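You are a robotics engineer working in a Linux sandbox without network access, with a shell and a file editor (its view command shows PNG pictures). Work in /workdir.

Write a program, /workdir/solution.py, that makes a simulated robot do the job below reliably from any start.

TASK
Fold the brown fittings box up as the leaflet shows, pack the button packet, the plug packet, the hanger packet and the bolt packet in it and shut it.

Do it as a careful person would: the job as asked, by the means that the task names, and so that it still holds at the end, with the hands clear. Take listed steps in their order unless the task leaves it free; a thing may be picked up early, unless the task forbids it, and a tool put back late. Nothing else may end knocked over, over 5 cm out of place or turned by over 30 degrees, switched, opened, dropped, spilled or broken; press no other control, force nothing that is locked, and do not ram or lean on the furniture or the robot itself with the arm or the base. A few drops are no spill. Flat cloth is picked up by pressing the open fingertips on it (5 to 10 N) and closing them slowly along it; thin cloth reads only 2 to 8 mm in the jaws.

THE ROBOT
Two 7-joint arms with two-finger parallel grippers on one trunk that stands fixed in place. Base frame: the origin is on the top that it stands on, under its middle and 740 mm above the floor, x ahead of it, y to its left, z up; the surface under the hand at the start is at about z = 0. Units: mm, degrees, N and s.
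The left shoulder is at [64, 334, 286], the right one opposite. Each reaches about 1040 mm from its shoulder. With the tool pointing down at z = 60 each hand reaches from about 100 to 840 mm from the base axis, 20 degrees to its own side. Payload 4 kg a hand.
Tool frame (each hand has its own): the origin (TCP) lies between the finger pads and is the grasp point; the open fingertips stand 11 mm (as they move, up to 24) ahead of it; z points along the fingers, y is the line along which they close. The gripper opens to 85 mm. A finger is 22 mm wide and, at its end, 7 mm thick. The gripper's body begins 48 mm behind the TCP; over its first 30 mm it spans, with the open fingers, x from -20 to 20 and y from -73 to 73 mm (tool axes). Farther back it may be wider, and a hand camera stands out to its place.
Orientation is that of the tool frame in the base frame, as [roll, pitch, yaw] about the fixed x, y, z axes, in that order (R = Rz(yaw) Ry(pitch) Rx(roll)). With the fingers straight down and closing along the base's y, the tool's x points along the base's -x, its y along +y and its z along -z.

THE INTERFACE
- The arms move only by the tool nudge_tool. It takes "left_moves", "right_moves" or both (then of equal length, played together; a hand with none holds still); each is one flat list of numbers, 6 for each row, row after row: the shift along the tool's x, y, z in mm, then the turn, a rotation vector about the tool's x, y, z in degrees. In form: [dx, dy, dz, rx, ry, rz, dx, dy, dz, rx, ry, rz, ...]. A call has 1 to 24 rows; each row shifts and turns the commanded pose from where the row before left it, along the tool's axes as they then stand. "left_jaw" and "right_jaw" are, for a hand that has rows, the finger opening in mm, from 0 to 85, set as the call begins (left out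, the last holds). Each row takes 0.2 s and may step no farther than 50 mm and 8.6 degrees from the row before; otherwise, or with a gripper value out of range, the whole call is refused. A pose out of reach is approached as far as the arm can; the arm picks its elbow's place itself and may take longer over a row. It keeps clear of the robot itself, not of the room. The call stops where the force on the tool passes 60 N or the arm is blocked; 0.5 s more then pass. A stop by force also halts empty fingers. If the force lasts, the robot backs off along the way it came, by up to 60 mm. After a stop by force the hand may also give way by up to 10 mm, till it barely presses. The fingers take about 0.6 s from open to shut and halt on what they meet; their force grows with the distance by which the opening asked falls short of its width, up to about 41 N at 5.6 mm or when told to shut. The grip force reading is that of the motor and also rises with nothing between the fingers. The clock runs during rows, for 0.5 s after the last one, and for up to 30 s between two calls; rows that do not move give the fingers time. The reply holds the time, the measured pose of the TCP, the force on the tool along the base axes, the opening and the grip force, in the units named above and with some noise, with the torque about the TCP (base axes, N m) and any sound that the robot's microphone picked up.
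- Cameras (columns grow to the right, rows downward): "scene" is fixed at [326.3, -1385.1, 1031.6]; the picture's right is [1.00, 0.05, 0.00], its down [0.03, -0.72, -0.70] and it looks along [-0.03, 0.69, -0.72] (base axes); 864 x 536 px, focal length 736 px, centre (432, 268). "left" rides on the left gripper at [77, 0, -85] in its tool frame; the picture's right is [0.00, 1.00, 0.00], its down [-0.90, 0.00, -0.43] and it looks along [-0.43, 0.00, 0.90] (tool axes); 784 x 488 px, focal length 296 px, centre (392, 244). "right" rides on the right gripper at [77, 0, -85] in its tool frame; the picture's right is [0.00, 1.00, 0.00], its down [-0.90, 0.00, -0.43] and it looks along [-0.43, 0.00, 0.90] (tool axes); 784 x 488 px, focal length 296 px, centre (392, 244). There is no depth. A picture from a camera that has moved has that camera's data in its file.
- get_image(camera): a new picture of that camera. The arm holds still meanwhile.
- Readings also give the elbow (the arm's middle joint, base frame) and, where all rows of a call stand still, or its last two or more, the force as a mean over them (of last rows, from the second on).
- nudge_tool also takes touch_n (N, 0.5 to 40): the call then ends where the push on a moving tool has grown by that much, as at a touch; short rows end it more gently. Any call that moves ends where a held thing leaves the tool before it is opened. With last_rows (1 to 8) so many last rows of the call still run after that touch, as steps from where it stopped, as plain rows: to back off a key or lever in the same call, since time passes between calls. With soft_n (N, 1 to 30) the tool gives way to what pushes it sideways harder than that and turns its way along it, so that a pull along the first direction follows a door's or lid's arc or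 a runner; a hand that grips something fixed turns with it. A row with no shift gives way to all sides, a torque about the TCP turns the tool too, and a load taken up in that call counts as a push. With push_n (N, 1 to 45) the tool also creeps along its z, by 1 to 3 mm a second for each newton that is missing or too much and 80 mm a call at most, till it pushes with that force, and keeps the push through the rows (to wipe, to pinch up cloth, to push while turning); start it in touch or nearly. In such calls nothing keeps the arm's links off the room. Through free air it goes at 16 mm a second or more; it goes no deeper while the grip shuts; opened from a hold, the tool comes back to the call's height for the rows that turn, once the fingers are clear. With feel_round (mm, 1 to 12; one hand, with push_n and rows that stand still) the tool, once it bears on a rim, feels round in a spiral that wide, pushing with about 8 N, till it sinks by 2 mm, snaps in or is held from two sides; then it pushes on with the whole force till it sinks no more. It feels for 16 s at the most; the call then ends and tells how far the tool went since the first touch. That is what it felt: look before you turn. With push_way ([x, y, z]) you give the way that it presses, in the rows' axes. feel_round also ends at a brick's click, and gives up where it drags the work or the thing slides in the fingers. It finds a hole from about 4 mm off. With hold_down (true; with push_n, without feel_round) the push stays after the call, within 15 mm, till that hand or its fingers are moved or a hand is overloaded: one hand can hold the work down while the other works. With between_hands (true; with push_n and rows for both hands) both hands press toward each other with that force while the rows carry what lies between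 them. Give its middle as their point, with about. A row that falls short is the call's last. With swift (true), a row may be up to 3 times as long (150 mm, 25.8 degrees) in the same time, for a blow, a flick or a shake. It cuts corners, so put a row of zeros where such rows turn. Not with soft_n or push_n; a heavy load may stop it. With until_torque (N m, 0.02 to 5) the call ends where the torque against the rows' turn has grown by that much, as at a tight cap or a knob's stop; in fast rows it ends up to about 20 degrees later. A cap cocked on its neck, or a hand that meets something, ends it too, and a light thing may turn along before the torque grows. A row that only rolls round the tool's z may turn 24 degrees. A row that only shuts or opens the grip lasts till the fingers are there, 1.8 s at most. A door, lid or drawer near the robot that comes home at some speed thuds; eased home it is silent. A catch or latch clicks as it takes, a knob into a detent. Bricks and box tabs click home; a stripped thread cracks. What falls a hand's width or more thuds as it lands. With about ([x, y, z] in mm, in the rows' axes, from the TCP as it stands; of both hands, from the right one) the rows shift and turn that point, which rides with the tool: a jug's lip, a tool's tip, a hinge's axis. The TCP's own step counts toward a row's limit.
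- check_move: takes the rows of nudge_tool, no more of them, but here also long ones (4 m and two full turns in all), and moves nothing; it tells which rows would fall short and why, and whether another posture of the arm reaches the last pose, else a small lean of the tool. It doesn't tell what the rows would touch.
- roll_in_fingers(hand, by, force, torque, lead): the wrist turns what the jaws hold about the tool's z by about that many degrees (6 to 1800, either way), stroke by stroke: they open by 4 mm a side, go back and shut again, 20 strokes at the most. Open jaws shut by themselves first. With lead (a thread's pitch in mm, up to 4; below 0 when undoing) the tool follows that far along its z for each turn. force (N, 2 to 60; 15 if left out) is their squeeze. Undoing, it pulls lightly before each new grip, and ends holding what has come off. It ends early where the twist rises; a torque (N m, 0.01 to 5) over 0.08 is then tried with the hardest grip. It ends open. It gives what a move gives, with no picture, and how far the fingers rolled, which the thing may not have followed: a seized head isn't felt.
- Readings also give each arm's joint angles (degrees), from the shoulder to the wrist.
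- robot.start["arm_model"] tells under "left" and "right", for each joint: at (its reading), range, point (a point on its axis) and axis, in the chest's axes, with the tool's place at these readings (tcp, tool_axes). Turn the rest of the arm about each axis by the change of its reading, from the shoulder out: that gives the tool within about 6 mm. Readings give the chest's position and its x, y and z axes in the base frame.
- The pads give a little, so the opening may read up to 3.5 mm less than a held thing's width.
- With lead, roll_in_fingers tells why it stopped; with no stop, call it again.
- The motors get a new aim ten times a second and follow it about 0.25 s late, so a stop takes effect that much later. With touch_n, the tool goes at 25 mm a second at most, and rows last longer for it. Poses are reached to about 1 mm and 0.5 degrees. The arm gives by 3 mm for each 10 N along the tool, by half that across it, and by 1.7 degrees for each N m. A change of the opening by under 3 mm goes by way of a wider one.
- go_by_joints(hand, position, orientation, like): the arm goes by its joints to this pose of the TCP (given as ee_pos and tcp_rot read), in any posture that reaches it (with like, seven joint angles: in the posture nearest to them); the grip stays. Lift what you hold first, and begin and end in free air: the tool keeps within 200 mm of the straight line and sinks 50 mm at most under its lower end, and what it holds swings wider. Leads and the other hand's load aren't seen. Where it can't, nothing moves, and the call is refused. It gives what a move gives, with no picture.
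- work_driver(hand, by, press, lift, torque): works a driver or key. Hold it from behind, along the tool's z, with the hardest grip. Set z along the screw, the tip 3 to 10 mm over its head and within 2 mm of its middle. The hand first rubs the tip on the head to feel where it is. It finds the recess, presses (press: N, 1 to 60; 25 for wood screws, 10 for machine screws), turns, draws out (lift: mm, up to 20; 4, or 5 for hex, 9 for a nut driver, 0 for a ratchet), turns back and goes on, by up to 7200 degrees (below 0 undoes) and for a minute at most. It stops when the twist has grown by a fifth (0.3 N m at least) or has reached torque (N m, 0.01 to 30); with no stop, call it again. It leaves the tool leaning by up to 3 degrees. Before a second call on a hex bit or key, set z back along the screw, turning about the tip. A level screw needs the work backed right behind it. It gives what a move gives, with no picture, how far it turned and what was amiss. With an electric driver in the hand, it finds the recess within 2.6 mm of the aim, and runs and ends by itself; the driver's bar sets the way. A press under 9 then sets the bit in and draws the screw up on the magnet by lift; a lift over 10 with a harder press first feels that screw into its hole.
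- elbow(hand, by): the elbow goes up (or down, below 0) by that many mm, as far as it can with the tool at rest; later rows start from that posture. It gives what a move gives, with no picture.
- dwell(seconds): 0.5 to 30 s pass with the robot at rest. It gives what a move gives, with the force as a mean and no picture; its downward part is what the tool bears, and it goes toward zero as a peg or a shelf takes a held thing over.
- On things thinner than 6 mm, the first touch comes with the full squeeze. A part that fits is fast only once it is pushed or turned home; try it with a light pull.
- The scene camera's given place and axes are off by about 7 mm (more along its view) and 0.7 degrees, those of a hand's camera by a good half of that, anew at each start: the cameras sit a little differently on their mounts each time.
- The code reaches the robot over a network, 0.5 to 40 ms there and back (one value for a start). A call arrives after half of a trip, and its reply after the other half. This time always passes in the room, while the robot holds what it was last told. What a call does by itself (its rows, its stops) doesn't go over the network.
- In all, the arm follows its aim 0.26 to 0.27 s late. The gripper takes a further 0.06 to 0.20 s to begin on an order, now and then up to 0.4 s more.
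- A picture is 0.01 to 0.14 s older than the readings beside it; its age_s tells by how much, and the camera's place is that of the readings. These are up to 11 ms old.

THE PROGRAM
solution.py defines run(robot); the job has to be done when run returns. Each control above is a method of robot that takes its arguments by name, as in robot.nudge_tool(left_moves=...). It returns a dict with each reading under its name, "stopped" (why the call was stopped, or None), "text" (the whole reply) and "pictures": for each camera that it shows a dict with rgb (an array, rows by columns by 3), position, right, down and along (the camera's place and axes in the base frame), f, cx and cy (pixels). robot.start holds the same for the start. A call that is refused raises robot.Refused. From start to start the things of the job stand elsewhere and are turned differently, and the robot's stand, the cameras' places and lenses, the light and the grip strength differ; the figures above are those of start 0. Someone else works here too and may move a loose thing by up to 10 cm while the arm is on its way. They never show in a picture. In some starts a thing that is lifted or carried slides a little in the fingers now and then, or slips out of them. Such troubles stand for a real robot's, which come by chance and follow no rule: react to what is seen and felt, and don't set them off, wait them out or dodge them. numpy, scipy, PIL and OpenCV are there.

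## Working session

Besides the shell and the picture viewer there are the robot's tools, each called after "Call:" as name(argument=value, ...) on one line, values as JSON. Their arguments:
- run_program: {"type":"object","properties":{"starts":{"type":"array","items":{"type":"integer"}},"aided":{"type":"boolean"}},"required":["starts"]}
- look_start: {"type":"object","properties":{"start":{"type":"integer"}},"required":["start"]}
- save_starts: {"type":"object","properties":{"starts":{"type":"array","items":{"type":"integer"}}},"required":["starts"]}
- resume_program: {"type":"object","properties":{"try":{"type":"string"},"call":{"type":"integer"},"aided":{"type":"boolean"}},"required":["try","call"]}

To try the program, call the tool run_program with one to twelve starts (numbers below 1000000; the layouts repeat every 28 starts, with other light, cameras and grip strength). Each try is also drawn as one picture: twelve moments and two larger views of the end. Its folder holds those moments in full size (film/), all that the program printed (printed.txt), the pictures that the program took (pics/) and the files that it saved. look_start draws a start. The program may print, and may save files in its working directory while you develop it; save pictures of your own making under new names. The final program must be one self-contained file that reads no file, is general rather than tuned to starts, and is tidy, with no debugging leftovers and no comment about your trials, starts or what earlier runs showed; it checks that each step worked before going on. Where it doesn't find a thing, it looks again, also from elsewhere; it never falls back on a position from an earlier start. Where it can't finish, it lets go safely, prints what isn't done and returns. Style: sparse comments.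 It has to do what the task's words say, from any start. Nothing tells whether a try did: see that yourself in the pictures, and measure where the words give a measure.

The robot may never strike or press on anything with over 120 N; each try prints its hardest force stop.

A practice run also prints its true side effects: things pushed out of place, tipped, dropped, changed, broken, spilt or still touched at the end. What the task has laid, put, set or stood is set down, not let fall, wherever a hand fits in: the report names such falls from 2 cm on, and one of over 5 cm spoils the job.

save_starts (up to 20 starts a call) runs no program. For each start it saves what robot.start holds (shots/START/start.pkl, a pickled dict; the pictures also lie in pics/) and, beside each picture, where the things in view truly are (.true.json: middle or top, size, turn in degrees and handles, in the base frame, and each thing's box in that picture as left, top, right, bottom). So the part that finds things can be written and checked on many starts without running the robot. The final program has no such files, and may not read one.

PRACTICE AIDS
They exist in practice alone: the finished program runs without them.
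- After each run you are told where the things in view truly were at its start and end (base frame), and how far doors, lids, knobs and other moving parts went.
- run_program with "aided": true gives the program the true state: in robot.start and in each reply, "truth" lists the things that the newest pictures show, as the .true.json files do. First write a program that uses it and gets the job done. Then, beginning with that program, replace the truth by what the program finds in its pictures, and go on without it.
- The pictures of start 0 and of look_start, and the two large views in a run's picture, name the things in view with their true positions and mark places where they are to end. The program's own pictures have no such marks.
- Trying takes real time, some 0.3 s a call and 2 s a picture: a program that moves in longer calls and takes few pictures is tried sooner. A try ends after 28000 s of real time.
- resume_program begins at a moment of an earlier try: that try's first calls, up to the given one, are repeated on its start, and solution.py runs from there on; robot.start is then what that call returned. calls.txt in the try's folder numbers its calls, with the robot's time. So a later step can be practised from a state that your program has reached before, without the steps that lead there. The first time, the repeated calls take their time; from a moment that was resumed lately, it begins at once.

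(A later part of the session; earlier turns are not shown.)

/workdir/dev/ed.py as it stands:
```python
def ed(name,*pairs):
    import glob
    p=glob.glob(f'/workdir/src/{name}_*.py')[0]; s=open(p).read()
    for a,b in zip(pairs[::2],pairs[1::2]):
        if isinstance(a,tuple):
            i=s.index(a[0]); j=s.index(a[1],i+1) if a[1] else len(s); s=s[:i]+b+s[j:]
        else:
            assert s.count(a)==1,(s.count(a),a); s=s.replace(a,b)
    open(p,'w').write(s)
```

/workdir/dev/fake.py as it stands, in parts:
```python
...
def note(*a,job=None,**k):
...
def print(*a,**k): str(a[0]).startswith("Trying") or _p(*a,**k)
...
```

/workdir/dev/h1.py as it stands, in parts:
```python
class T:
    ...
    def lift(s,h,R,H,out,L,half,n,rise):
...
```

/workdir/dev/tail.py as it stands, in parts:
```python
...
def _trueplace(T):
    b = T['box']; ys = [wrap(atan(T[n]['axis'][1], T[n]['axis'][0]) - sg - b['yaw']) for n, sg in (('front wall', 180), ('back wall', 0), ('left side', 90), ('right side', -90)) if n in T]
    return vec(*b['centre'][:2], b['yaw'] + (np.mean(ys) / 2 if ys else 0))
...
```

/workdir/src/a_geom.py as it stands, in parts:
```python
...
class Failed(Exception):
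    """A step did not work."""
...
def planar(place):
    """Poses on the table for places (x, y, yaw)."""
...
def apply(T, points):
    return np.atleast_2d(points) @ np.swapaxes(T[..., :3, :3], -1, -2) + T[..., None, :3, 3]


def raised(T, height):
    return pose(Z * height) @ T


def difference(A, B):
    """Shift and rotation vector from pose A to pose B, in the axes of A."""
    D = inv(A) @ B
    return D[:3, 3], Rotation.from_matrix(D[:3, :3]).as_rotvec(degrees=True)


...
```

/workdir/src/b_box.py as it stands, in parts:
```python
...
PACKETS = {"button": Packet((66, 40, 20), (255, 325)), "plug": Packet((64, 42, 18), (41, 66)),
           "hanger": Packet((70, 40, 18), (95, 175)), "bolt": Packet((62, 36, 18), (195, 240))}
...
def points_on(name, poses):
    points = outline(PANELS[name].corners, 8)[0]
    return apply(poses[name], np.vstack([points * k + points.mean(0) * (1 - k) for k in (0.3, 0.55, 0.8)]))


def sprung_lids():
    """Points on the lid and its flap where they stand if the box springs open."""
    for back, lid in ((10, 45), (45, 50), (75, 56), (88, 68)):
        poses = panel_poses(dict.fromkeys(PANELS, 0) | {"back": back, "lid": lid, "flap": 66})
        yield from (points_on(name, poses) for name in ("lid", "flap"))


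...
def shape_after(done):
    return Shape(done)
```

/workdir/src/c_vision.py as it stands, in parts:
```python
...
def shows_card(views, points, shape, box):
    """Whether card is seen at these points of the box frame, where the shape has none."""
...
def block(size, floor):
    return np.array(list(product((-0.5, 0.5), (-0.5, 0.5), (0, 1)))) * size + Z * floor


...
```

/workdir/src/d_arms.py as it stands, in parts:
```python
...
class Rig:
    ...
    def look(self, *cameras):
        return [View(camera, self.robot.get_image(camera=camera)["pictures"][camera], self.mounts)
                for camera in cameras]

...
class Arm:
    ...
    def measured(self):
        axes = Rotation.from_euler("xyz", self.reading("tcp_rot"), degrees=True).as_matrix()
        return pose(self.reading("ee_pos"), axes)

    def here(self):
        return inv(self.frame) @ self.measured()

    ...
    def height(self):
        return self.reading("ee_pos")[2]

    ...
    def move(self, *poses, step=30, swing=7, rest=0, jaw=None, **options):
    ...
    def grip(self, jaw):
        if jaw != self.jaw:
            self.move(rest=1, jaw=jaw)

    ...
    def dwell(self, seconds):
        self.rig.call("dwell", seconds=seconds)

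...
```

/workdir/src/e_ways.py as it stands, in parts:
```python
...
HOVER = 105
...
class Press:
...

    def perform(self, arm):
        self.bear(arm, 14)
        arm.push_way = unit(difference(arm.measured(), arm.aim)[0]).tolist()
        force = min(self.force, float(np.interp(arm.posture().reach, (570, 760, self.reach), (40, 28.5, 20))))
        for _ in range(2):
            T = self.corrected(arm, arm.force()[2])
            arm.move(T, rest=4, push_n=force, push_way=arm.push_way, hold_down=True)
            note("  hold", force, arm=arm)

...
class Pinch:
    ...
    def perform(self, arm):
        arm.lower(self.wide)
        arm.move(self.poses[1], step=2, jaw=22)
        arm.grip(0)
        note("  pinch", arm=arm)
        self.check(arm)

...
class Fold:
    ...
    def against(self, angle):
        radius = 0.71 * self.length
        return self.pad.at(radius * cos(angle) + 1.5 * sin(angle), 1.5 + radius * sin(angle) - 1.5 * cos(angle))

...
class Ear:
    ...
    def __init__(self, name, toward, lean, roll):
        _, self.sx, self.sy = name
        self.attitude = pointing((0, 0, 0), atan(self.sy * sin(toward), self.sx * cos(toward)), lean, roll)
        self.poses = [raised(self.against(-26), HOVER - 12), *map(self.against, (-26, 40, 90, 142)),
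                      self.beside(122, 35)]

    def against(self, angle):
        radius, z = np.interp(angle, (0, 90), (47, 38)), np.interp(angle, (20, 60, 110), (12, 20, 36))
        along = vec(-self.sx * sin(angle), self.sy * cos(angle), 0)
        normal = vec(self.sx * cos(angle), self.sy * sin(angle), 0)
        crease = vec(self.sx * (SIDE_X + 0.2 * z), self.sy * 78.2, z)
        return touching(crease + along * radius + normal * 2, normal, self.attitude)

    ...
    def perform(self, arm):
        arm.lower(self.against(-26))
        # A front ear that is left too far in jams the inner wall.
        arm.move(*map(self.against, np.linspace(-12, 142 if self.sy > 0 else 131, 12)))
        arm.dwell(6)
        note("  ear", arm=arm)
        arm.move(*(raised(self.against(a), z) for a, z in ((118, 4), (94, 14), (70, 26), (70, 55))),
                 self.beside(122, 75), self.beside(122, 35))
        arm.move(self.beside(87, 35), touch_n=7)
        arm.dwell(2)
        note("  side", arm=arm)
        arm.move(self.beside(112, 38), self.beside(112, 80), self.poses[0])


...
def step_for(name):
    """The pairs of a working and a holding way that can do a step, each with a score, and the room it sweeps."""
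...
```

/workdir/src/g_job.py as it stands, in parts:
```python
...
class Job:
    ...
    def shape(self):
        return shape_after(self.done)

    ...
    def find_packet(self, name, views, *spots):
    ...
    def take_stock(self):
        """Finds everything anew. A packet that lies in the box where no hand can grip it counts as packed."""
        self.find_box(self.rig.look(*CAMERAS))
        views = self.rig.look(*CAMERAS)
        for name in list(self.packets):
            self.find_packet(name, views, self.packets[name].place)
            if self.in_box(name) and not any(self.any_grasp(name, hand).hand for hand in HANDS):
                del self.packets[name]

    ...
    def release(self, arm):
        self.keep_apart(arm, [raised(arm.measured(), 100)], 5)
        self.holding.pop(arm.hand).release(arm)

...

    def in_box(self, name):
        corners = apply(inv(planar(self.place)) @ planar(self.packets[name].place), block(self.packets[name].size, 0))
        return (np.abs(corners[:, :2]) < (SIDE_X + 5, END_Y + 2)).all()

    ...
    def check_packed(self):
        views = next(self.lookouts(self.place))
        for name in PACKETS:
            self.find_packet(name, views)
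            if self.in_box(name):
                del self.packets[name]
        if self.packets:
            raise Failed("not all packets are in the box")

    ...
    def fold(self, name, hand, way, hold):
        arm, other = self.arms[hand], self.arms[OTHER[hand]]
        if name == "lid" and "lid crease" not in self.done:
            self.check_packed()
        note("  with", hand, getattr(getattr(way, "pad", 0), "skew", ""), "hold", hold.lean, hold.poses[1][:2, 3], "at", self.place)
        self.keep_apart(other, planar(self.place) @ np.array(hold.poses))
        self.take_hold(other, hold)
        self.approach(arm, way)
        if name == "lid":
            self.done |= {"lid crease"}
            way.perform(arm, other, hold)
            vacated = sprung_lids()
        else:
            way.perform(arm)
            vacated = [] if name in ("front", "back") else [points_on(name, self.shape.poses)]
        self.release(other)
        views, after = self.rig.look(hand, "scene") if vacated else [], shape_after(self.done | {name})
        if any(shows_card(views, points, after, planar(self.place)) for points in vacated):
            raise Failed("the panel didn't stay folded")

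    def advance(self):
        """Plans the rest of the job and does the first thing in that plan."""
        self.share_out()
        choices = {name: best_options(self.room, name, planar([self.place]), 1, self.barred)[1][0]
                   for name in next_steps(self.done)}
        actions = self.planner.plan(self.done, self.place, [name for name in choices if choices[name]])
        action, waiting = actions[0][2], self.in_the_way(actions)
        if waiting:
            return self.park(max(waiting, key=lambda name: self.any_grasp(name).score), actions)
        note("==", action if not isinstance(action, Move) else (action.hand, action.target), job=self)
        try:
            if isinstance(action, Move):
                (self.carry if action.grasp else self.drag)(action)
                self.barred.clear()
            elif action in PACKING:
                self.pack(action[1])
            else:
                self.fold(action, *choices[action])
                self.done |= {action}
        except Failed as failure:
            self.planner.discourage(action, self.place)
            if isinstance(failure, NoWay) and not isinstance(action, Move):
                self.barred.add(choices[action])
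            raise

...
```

View /workdir/runs/062_start31/film.png

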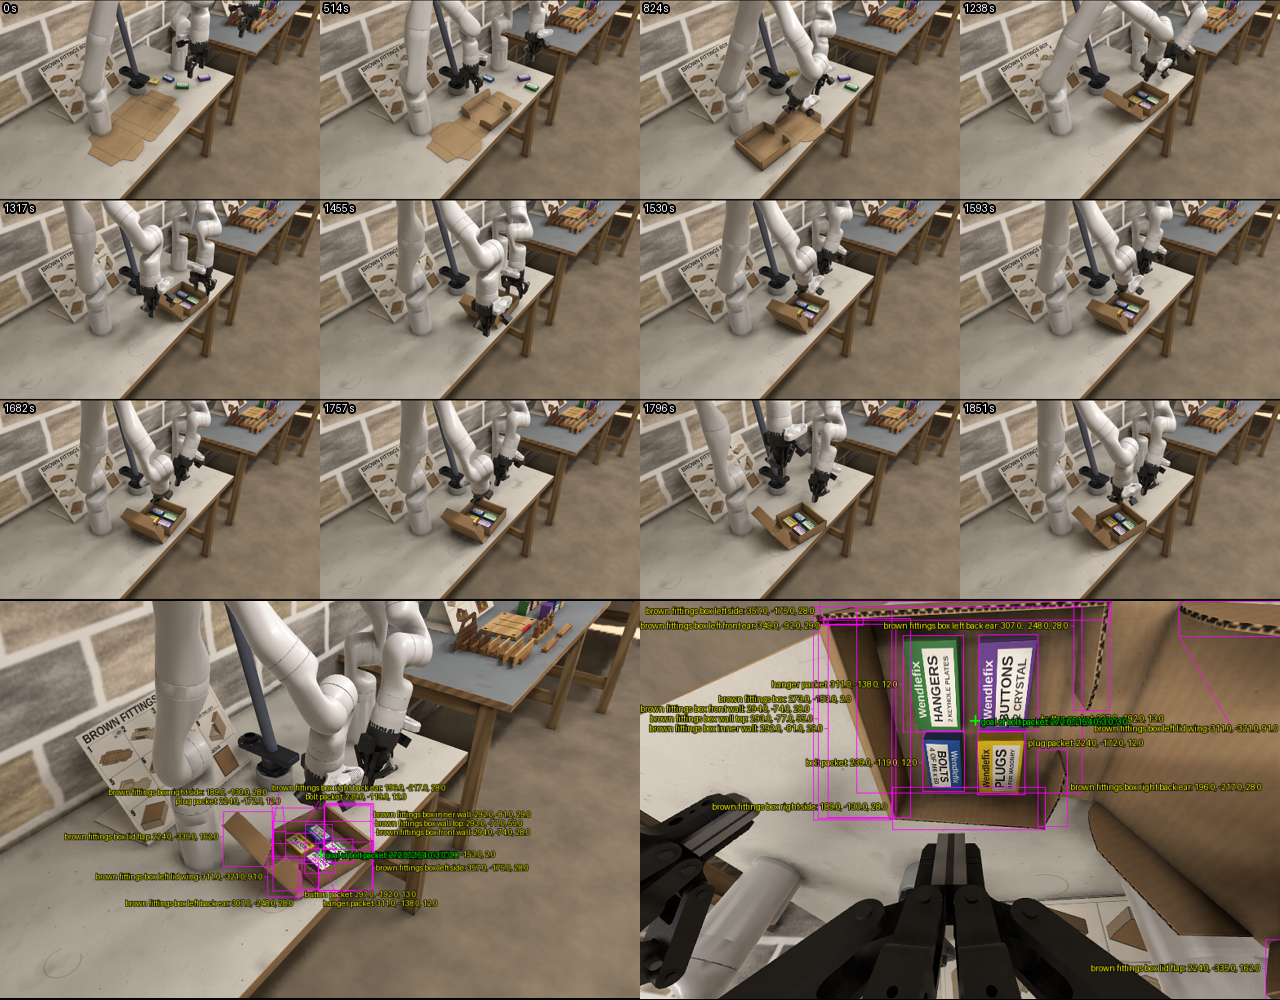

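```bash
cd /workdir; cat dev/mont.py; cd runs/062_start31; awk '{printf "%s:%s%s ", $1, int($2), substr($4,1,2)}' calls.txt | cut -d' ' -f470-560; ls pics | grep png | tr '\n' ' ' | sed 's/.png//g' | cut -c900-1700
```

```text
import sys,glob,cv2,numpy as np
k=float(sys.argv[1]); n=int(sys.argv[2]); fs=[f for a in sys.argv[3:] for f in sorted(glob.glob('/workdir/runs/'+a))]
ims=[cv2.resize(cv2.imread(f),(int(784*k),int(488*k)),interpolation=cv2.INTER_AREA) for f in fs]
for f,im in zip(fs,ims): cv2.putText(im,f.split('/')[3][4:]+' '+f.split('/')[-1][:-4],(3,12),0,.4,(0,255,255))
while len(ims)%n: ims.append(ims[0]*0)
cv2.imwrite('/workdir/pics/v.png',np.vstack([np.hstack(ims[i:i+n]) for i in range(0,len(ims),n)]))
470:914ge 471:915nu 472:919nu 473:920nu 474:922nu 475:923nu 476:924nu 477:926nu 478:928go 479:931go 480:932nu 481:932ge 482:932ge 483:932ge 484:933nu 485:937nu 486:939nu 487:940nu 488:941nu 489:943nu 490:944nu 491:945nu 492:948nu 493:954dw 494:957nu 495:958nu 496:959nu 497:960nu 498:960ge 499:960ge 500:966go 501:968go 502:969nu 503:973go 504:974nu 505:974ge 506:974ge 507:975nu 508:979nu 509:981nu 510:982nu 511:983nu 512:985nu 513:986nu 514:991go 515:994go 516:996nu 517:996ge 518:996ge 519:996ge 520:997nu 521:1000nu 522:1001nu 523:1002nu 524:1008nu 525:1011nu 526:1013nu 527:1014nu 528:1015nu 529:1016nu 530:1017nu 531:1020go 532:1021go 533:1029go 534:1032go 535:1039go 536:1041nu 537:1041ge 538:1042nu 539:1045nu 540:1047nu 541:1049nu 542:1056go 543:1056ge 544:1056ge 545:1057nu 546:1062nu 547:1063nu 548:1064nu 549:1066nu 550:1069go 551:1070nu 552:1070ge 553:1071nu 554:1074nu 555:1076nu 556:1078nu 557:1089go 558:1089ge 559:1089ge 560:1090nu
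ht 391_scene 395_right 396_scene 406_left 407_right 408_scene 423_left 424_scene 427_right 428_scene 438_left 439_right 440_scene 455_left 456_scene 461_right 478_left 479_scene 502_right 503_scene 514_left 515_right 516_scene 531_left 532_scene 538_left 539_scene 550_right 551_left 552_scene 570_right 577_right 578_scene 586_right 592_right 593_scene 601_right 607_right 608_scene 616_right 622_right 623_scene 633_left 634_scene 639_left 640_scene 651_right 652_left 653_scene 674_right 675_scene 676_left 677_right 678_scene 679_left 680_right 681_scene 686_left 687_scene 698_right 699_left 700_scene 721_right 722_scene 723_left 724_right 725_scene 726_left 727_right 728_scene 733_left 734_scene 745_left 746_scene 756_right 757_left 758_scene 773_left 774_right 775_scene 776_left 777_right 7
```

```bash
cd /workdir; python3 dev/mont.py 0.6 3 '062_start31/pics/55[012]*.png' '062_start31/pics/57[78]*.png' '062_start31/pics/653*.png'; cp pics/v.png pics/v2.png; python3 dev/mont.py 0.5 3 '062_start55/pics/59[45]*.png' '062_start55/pics/640*.png' '062_start45/pics/68[12]*.png' '062_start45/pics/726*.png'
```

```text
(no output)
```

View /workdir/pics/v2.png

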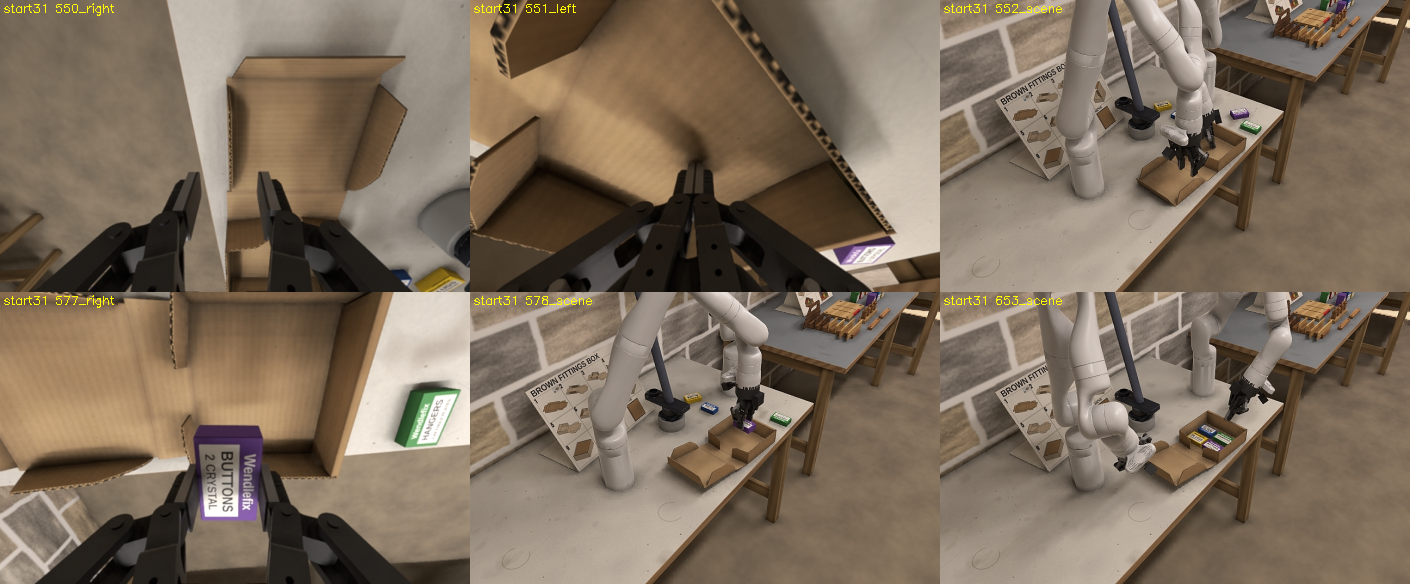

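View /workdir/pics/v.png

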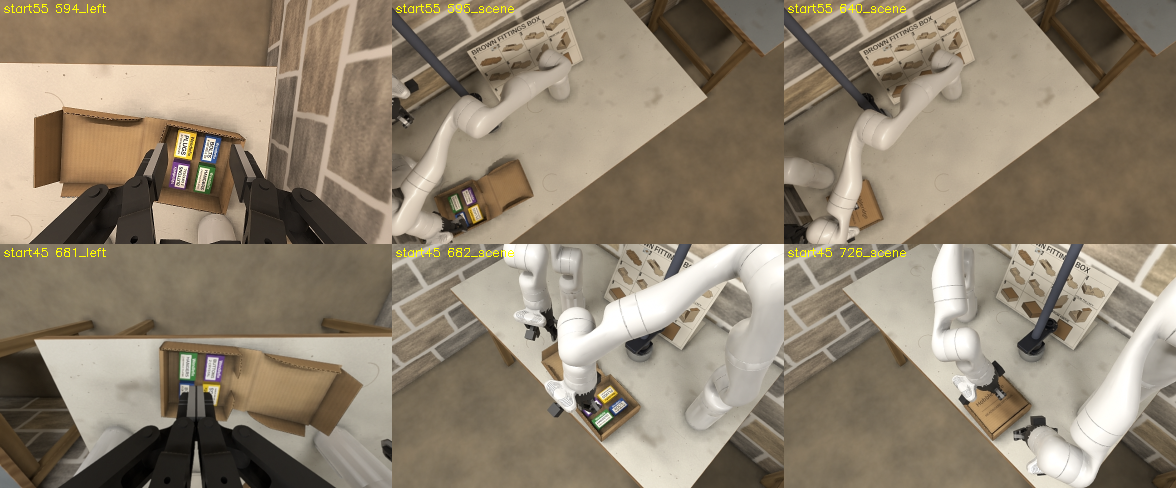

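```bash
cd /workdir; cat exp; cat > dev/x_back.py <<'E'
def _run(robot):
    job=Job(robot); note("start",job=job)
    arm,other=job.arms['right'],job.arms['left']
    for a in (arm,other): a.jaw=a.ordered_jaw=0
    job.rig.look('scene')
    arm.frame=other.frame=planar(_trueplace(_S['truth']))
    ways={o[1] for o in step_for('back').options}
    way=min(ways,key=lambda w:norm(difference(w.poses[1],arm.here())))
    note(way.name,way.lean,difference(way.poses[1],arm.here()),arm=arm); note('hold',arm=other)
    arm.frame=arm.measured()@inv(way.poses[1])
    for k in range(7):
        arm.move(*map(way.lifted,8*k+np.array([2,4,6,8]))); job.rig.look('scene')
        note('lift',8*k+8,arm=arm); note('   hold',arm=other)
    arm.dwell(2); job.rig.look('scene'); note('end',arm=arm)
    arm.grip(30); arm.move(way.poses[-1]); job.rig.look('scene'); note('free',arm=arm)
E
./exp dev/x_back.py
```

```text
#!/bin/bash
# exp FILE [build args]
f=$1; shift; cd /workdir; ./build "$@" && cat $f >> solution.py
2122 lines
```

Call:
resume_program(try="062_start31", call=523, aided=true)

```text
start 31: the program ran to its end; ended at 1019 s after 20 calls; force stops 0; side effects: fittings box is still touched; picture: runs/063_start31/film.png
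truly, at the start (base frame, mm): brown fittings box middle [154.0, -134.0, 2.0], turned -175.0 degrees; button packet middle [244.0, 314.0, 10.0], turned -127.0 degrees; brown fittings box inside top [154.0, -136.0, 3.0], turned -175.0 degrees; plug packet middle [23.0, 110.0, 9.0], turned 16.0 degrees; hanger packet middle [185.0, 173.0, 9.0], turned -147.0 degrees; bolt packet middle [80.0, 187.0, 9.0], turned -4.0 degrees; brown fittings box left front ear middle [258.0, -17.0, 2.0], turned to -0.0 degrees (shut 90.0, open 0.0); brown fittings box left side middle [267.0, -125.0, 2.0], turned to -0.0 degrees (shut 90.0, open 0.0); brown fittings box left back ear middle [276.0, -232.0, 2.0], turned to 0.0 degrees (shut 90.0, open 0.0); brown fittings box front wall middle [145.0, -26.0, 2.0], turned to -0.0 degrees (shut 90.0, open 0.0); brown fittings box wall top middle [143.0, 4.0, 2.0], turned to -0.0 degrees (shut 90.0, open 0.0); brown fittings box inner wall middle [140.0, 33.0, 2.0], turned to -0.0 degrees (shut 90.0, open 0.0); brown fittings box back wall middle [163.0, -242.0, 2.0], turned to -0.0 degrees (shut 90.0, open 0.0); brown fittings box left lid wing middle [274.0, -339.0, 2.0], turned to 0.0 degrees (shut 90.0, open 0.0); brown fittings box right front ear middle [33.0, -36.0, 2.0], turned to -0.0 degrees (shut 90.0, open 0.0)
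truly, at the end (base frame, mm): brown fittings box middle [270.0, 63.0, 1.0], turned 174.0 degrees; button packet middle [244.0, 314.0, 10.0], turned -127.0 degrees; brown fittings box inside top [270.0, 62.0, 3.0], turned 174.0 degrees; plug packet middle [-39.0, 179.0, 9.0], turned -120.0 degrees; hanger packet middle [324.0, 260.0, 9.0], turned 180.0 degrees; bolt packet middle [60.0, 160.0, 9.0], turned 0.0 degrees; brown fittings box inner wall middle [278.0, 138.0, 29.0], turned to 90.5 degrees (shut 90.0, open 0.0); brown fittings box front wall middle [278.0, 145.0, 28.0], turned to 89.5 degrees (shut 90.0, open 0.0); brown fittings box wall top middle [278.0, 142.0, 55.0], turned to 88.7 degrees (shut 90.0, open 0.0); brown fittings box right side middle [184.0, 72.0, 28.0], turned to 89.1 degrees (shut 90.0, open 0.0); brown fittings box left front ear middle [335.0, 136.0, 29.0], turned to 89.6 degrees (shut 90.0, open 0.0); brown fittings box left side middle [357.0, 55.0, 28.0], turned to 89.1 degrees (shut 90.0, open 0.0); brown fittings box right back ear middle [205.0, -12.0, 28.0], turned to 83.0 degrees (shut 90.0, open 0.0); brown fittings box left back ear middle [320.0, -24.0, 28.0], turned to 81.3 degrees (shut 90.0, open 0.0); brown fittings box back wall middle [260.0, -43.0, 8.0], turned to 14.7 degrees (shut 90.0, open 0.0); brown fittings box left lid wing middle [332.0, -151.0, 51.0], turned to 90.1 degrees (shut 90.0, open 0.0)
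truly, parts that move: brown fittings box left front ear turns from 90 (shut) to 0 (open) degrees: -0 at the start, -1.2 to 132.2 on the way, 89.6 at the end; brown fittings box left side turns from 90 (shut) to 0 (open) degrees: -0 at the start, -0 to 134.9 on the way, 89.1 at the end; brown fittings box left back ear turns from 90 (shut) to 0 (open) degrees: 0 at the start, -1.2 to 139.8 on the way, 81.3 at the end; brown fittings box front wall turns from 90 (shut) to 0 (open) degrees: -0 at the start, -0 to 91.2 on the way, 89.5 at the end; brown fittings box wall top turns from 90 (shut) to 0 (open) degrees: -0 at the start, -0.1 to 96.8 on the way, 88.7 at the end; brown fittings box inner wall turns from 90 (shut) to 0 (open) degrees: -0 at the start, -0 to 105.6 on the way, 90.5 at the end; brown fittings box back wall turns from 90 (shut) to 0 (open) degrees: -0 at the start, -0.4 to 53.4 on the way, 14.7 at the end; brown fittings box left lid wing turns from 90 (shut) to 0 (open) degrees: 0 at the start, 0 to 160.1 on the way, 90.1 at the end
```

```bash
cd /workdir; d=$(ls -dt runs/* | head -1); echo $d; cut -c1-170 $d/log.txt
```

```text
runs/063_start31
start
(wing -1) 0 ([3.4 1.6 0.1] [0.3 0.1 0.5]) | tip -80 228 26 e 0 0 0 F -3 1 0 w 3.2 fw=90 iw=90 lbe=81 lfe=90 llw=91 ls=89 lf=67 wt=89 box [0.0 0.0 -0.0]
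hold | tip 3 -14 5 e 0 0 0 F 0 0 28 w 0.0 box [0.0 0.0 -0.0]
lift 8 | tip -81 222 45 e 0 2 -1 F -3 2 -4 w 3.2 bw=10 l=-5 box [0.8 -2.8 0.5]
   hold | tip 3 -14 5 e 0 -0 0 F -0 -0 28 w 0.0 box [0.0 0.0 -0.0]
lift 16 | tip -81 214 63 e 1 2 -1 F -2 3 -2 w 2.8 l=-3 rbe=83 box [1.8 -2.7 -0.3]
   hold | tip 3 -14 5 e 0 -0 0 F 0 0 28 w 0.0 box [1.0 0.1 -0.8]
lift 24 | tip -81 203 81 e 1 2 -1 F -3 4 -3 w 3.0 l=1 rs=90 box [1.8 -2.7 -0.3]
   hold | tip 3 -14 5 e 0 -0 0 F 0 0 28 w 0.0 box [1.0 0.1 -0.8]
lift 32 | tip -81 191 97 e 1 2 -1 F -2 2 -3 w 2.9 l=5 box [1.8 -2.7 -0.3]
   hold | tip 3 -14 5 e 0 -0 0 F 1 0 29 w 0.0 box [1.0 0.1 -0.8]
lift 40 | tip -81 176 112 e 1 3 1 F -1 5 -1 w 3.1 l=1 rbe=85 box [1.8 -2.7 -0.3]
   hold | tip 3 -14 5 e 0 -0 0 F 0 -0 28 w 0.0 box [1.0 0.1 -0.8]
lift 48 | tip -81 160 125 e 1 3 1 F -0 5 3 w 3.1 box [1.8 -2.7 -0.3]
   hold | tip 3 -14 5 e 0 -0 0 F 0 0 28 w 0.0 box [1.0 0.1 -0.8]
lift 56 | tip -81 142 134 e 0 3 2 F -1 5 4 w 3.1 bw=53 box [1.8 -2.7 -0.3]
   hold | tip 3 -14 5 e 0 -0 0 F 0 0 29 w 0.0 box [1.0 0.1 -0.8]
end | tip -81 142 134 e 0 3 2 F -1 5 2 w 3.1 box [1.8 -2.7 -0.3]
free | tip -82 114 177 e -0 1 1 F 0 0 0 w 30.0 bw=15 rbe=83 box [1.8 -2.7 -0.3]
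END t 1018.7 cpu 2
```

```bash
cd /workdir; cat > dev/ears.py <<'E'
import re,glob,sys
for f in sorted(sum((glob.glob(f'/workdir/runs/{r}_start*/log.txt') for r in sys.argv[1:]),[])):
    a={}; mx={}; out=[]; step=''
    for l in open(f):
        if l.startswith('=='):
            step=l[3:7]
            if step=='back': out.append('back %s/%s (max %s/%s)'%(a.get('lbe'),a.get('rbe'),mx.get('lbe'),mx.get('rbe')))
            if step=='inne': out.append('inner %s/%s s %s/%s'%(a.get('lfe'),a.get('rfe'),a.get('ls'),a.get('rs')))
        if l.startswith('FAILED') and step in('back','inne'): out.append('FAILED')
        for k,v in re.findall(r'(\w+)=(-?\d+)',l): a[k]=int(v); mx[k]=max(mx.get(k,0),int(v))
    if out: print(f.split('/')[3],*out)
E
python3 dev/ears.py 058 060 061
```

```text
058_start0 inner 80/81 s 75/72
058_start11 inner 80/81 s 75/77 back 81/83 (max 139/142)
058_start14 inner 82/82 s 77/77 back 81/81 (max 139/139) FAILED FAILED FAILED
058_start17 inner 81/84 s 75/77 back 82/82 (max 140/140)
058_start24 inner 82/80 s 77/78 back 81/79 (max 139/136) FAILED back 81/79 (max 139/136)
058_start3 inner 83/82 s 78/76 back 82/81 (max 140/139) FAILED
058_start4 inner 82/82 s 77/77 back 83/82 (max 141/140)
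058_start5 inner 82/82 s 75/72 FAILED inner 110/100 s 92/90 FAILED inner 87/81 s 90/72 FAILED
058_start6 inner 81/79 s 76/73 FAILED inner 111/92 s 92/89 FAILED inner 110/96 s 92/89
058_start7 inner 82/82 s 74/79 FAILED inner 82/87 s 74/90 FAILED inner 82/87 s 74/90 FAILED
058_start8 inner 81/81 s 76/71 back 82/79 (max 140/136)
060_start0 inner 77/76 s 77/77 back 81/82 (max 138/140)
060_start1 inner 77/79 s 89/79 FAILED inner 90/90 s 88/89 back 83/81 (max 142/139)
060_start13 inner 78/76 s 79/89
060_start14 inner 77/78 s 77/79 FAILED inner 77/78 s 77/79 back 82/82 (max 141/140)
060_start18 inner 78/77 s 78/89
060_start19 inner 78/76 s 89/77 back 83/82 (max 141/140)
060_start21 inner 76/78 s 77/89
060_start25 inner 77/76 s 89/76 back 81/83 (max 139/142)
060_start5 inner 78/76 s 78/74 FAILED inner 78/76 s 78/89 back 83/83 (max 142/141)
060_start6 inner 77/77 s 76/77 FAILED inner 77/77 s 76/89
060_start7 inner 78/75 s 79/76 FAILED inner 78/75 s 79/76 back 81/83 (max 138/142)
061_start10 inner 76/78 s 76/78 back 83/81 (max 142/139)
061_start12 inner 79/76 s 89/77 back 82/83 (max 140/143)
061_start16 inner 79/77 s 89/77 back 82/82 (max 141/141)
061_start2 inner 78/75 s 79/76 back 80/82 (max 136/141) FAILED back 80/82 (max 136/141)
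061_start20 inner 76/79 s 77/79 back 83/81 (max 143/139)
061_start22 inner 78/77 s 77/89 FAILED inner 78/77 s 77/89 back 81/81 (max 139/140)
061_start23 inner 77/74 s 78/76 back 83/82 (max 142/141)
061_start26 inner 75/76 s 77/77 back 82/83 (max 139/141)
061_start37 inner 77/75 s 89/76 back 83/81 (max 142/139)
061_start41 inner 78/77 s 79/89 back 82/81 (max 141/139)
061_start46 inner 79/77 s 79/89 back 81/81 (max 138/140)
061_start49 inner 79/76 s 79/77 back 82/83 (max 141/142)
```

```bash
cd /workdir; for r in runs/061_start* runs/060_start*; do grep -E "^  (front|25|0) \|" $r/log.txt | sed -E 's/^  (\w+).* F ([-0-9]+ [-0-9]+ [-0-9]+).*/\1: \2;/' | tr '\n' ' '; echo; done | grep .; grep -h -A12 "== (ear 1 1)" runs/061_start2/log.txt | cut -c1-150 | head -12;  grep -h -A10 "== (ear -1 1)" runs/061_start2/log.txt | cut -c1-150
```

```text
25: -1 0 2; 0: 0 0 3; front: -1 -1 2; 
25: 0 -1 2; 0: 3 -1 3; front: 0 -1 1; 
25: -0 -1 2; 0: -1 -1 3; front: -1 -1 2; 
25: -0 -1 0; 0: -0 -2 2; front: -0 -1 1; 
25: -2 1 2; 0: -2 1 3; front: -2 1 1; 
25: -0 -1 0; 0: 0 -3 1; front: 1 -1 -0; 
25: -1 -0 1; 0: -0 -0 2; front: 1 -1 1; 
25: 2 2 2; 0: 1 0 3; front: 0 1 0; 
25: 1 -0 2; 0: 0 -2 3; front: 1 -1 2; 
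25: -1 -0 2; 0: -1 -2 4; front: -1 -0 1; 
25: -0 -0 2; 0: -2 -0 2; front: -1 -1 1; 
25: -1 1 1; 0: 0 0 3; front: -0 1 2; 
25: -1 1 1; 0: 0 -0 4; front: 1 0 2; 
25: -0 2 2; 0: 1 -0 2; front: 1 -0 2; 
25: -0 -2 2; 0: -1 -2 4; front: -0 -1 1; 
25: 1 -1 2; 0: 2 -0 2; front: 0 -0 2; 
25: -0 1 2; 0: 0 -0 4; front: -1 0 2; 
25: -1 -0 2; 0: -1 -1 4; front: -0 -0 2; 
== (ear 1 1) call 224 t 467.8 cpu 76
  with left  hold 27 [23 -23] at [232 -336 1.1]
check_box [0.4 0.9 0.0] doubt 0.84 share 0.90 pic49 ERR [-2.3 -0.3 0.1]
  bear | tip 15 -15 7 e -2 0 5 F -2 -0 16 w 0.0 box [2.3 0.3 -0.1]
  hold 40 | tip 15 -15 7 e -0 1 5 F -4 -2 40 w 0.0 box [2.3 0.3 -0.1]
  hold 40 | tip 15 -15 7 e 2 2 5 F 1 5 42 w 0.0 box [2.3 0.3 -0.1]
check_box [1.2 -0.2 0.1] doubt 0.62 share 0.82 pic52 ERR [-1.1 -0.5 0.1]
  ear | tip 60 56 37 e 0 -0 1 F -1 1 1 w 0.1 rbe=141 rs=71 box [1.1 0.5 -0.1]
  side | tip 99 51 36 e -0 1 1 F 0 -0 1 w 0.1 rbe=82 rs=91 box [1.1 0.5 -0.1]
  eased | tip 13 -17 7 e -0 -0 5 F 3 1 6 w 0.0 rs=79 box [0.3 -0.7 -0.1]
== front call 254 t 522.2 cpu 78
  with right  hold 16 [4.7 -40] at [234 -335 1.2]
== (ear -1 1) call 125 t 282.0 cpu 70
  with right  hold 0 [20 -15] at [235 -152 151]
check_box [0.5 -0.4 -0.1] doubt 0.93 share 0.66 pic32 ERR [0.3 1.2 -0.6]
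  bear | tip 20 -15 3 e -2 2 6 F 0 1 11 w 0.1 box [-0.2 -1.2 0.6]
  hold 40 | tip 20 -15 3 e -2 1 6 F 1 -2 43 w 0.1 box [-0.2 -1.2 0.6]
  hold 40 | tip 20 -15 3 e -2 2 6 F -1 1 44 w 0.1 box [-0.2 -1.2 0.6]
check_box [-0.7 0.1 0.1] doubt 0.77 share 0.74 pic35 ERR [0.9 1.5 -0.5]
  ear | tip -59 57 36 e 1 0 0 F 1 1 0 w 0.2 lbe=136 ls=74 box [-0.9 -1.5 0.5]
  side | tip -101 50 36 e -1 -0 1 F 0 1 0 w 0.2 lbe=80 ls=91 box [-0.9 -1.5 0.5]
  eased | tip 21 -15 3 e -3 3 6 F -1 0 7 w 0.1 ls=79 box [-0.2 -1.2 0.6]
packet bolt (0.79 [108 143 80] (62 36 18))
```

```bash
cd /workdir; cat > /tmp/e.py <<'E'
exec(open('/workdir/dev/ed.py').read())
ed('e', '''        self.poses = [raised(self.against(-26), HOVER - 12), *map(self.against, (-26, 40, 90, 142)),
''','''        # A front ear that stays too far in jams the inner wall; a back ear that stays too far out, the back wall.
        self.angle = 156 if self.sy > 0 else 131
        self.poses = [raised(self.against(-26), HOVER - 12), *map(self.against, (-26, 40, 90, self.angle)),
''',
'''        # A front ear that is left too far in jams the inner wall.
''','',"142 if self.sy > 0 else 131, 12","self.angle, 12",
'''    def perform(self, arm):
        super().perform(arm)
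        arm.move(*map(self.lifted, np.linspace(2, 56, 28)), rest=10)
        note("  back", arm=arm)
''','''    def lift(self, arm, other):
        self.perform(arm)
        level = other.height()
        for angles in np.linspace(3.5, 56, 16).reshape(4, 4):
            arm.move(*map(self.lifted, angles))
            note("  lift", other.height() - level, arm=arm)
            if other.height() > level + 3:
                arm.move(*map(self.lifted, np.linspace(angles[-1], 0, 8)))
                raise Failed("the back wall caught on an ear")
        arm.dwell(2)
        note("  back", arm=arm)
''')
ed('g', ("        if name == \"lid\":\n","    def advance"),
'''        if name == "lid":
            self.done |= {"lid crease"}
            way.perform(arm, other, hold)
        elif name == "back":
            way.lift(arm, other)
        else:
            way.perform(arm)
        self.release(other)
        if name not in ("front", "back"):
            self.check_folded(name, self.rig.look(hand, "scene"))

    def check_folded(self, name, views):
        vacated = sprung_lids() if name == "lid" else [points_on(name, self.shape.poses)]
        if any(shows_card(views, points, shape_after(self.done | {name}), planar(self.place)) for points in vacated):
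            raise Failed("the panel didn't stay folded")
        if name == "lid":
            sightings = [find_packet(view, packet, self.room) for view in views for packet in PACKETS]
            note("  shut", [sighting.error for sighting in sightings])
            if sum(sighting.error < 6 and self.in_box(sighting) for sighting in sightings) > 1:
                raise Failed("the box is still open")

''',
'''    def in_box(self, name):
        corners = apply(inv(planar(self.place)) @ planar(self.packets[name].place), block(self.packets[name].size, 0))
''','''    def in_box(self, sighting):
        corners = apply(inv(planar(self.place)) @ planar(sighting.place), block(sighting.size, 0))
''',"            if self.in_box(name):","            if self.in_box(self.packets[name]):",
"if self.in_box(name) and not","if self.in_box(self.packets[name]) and not")
E
python3 /tmp/e.py; ./build fails=9
```

```text
2139 lines
```

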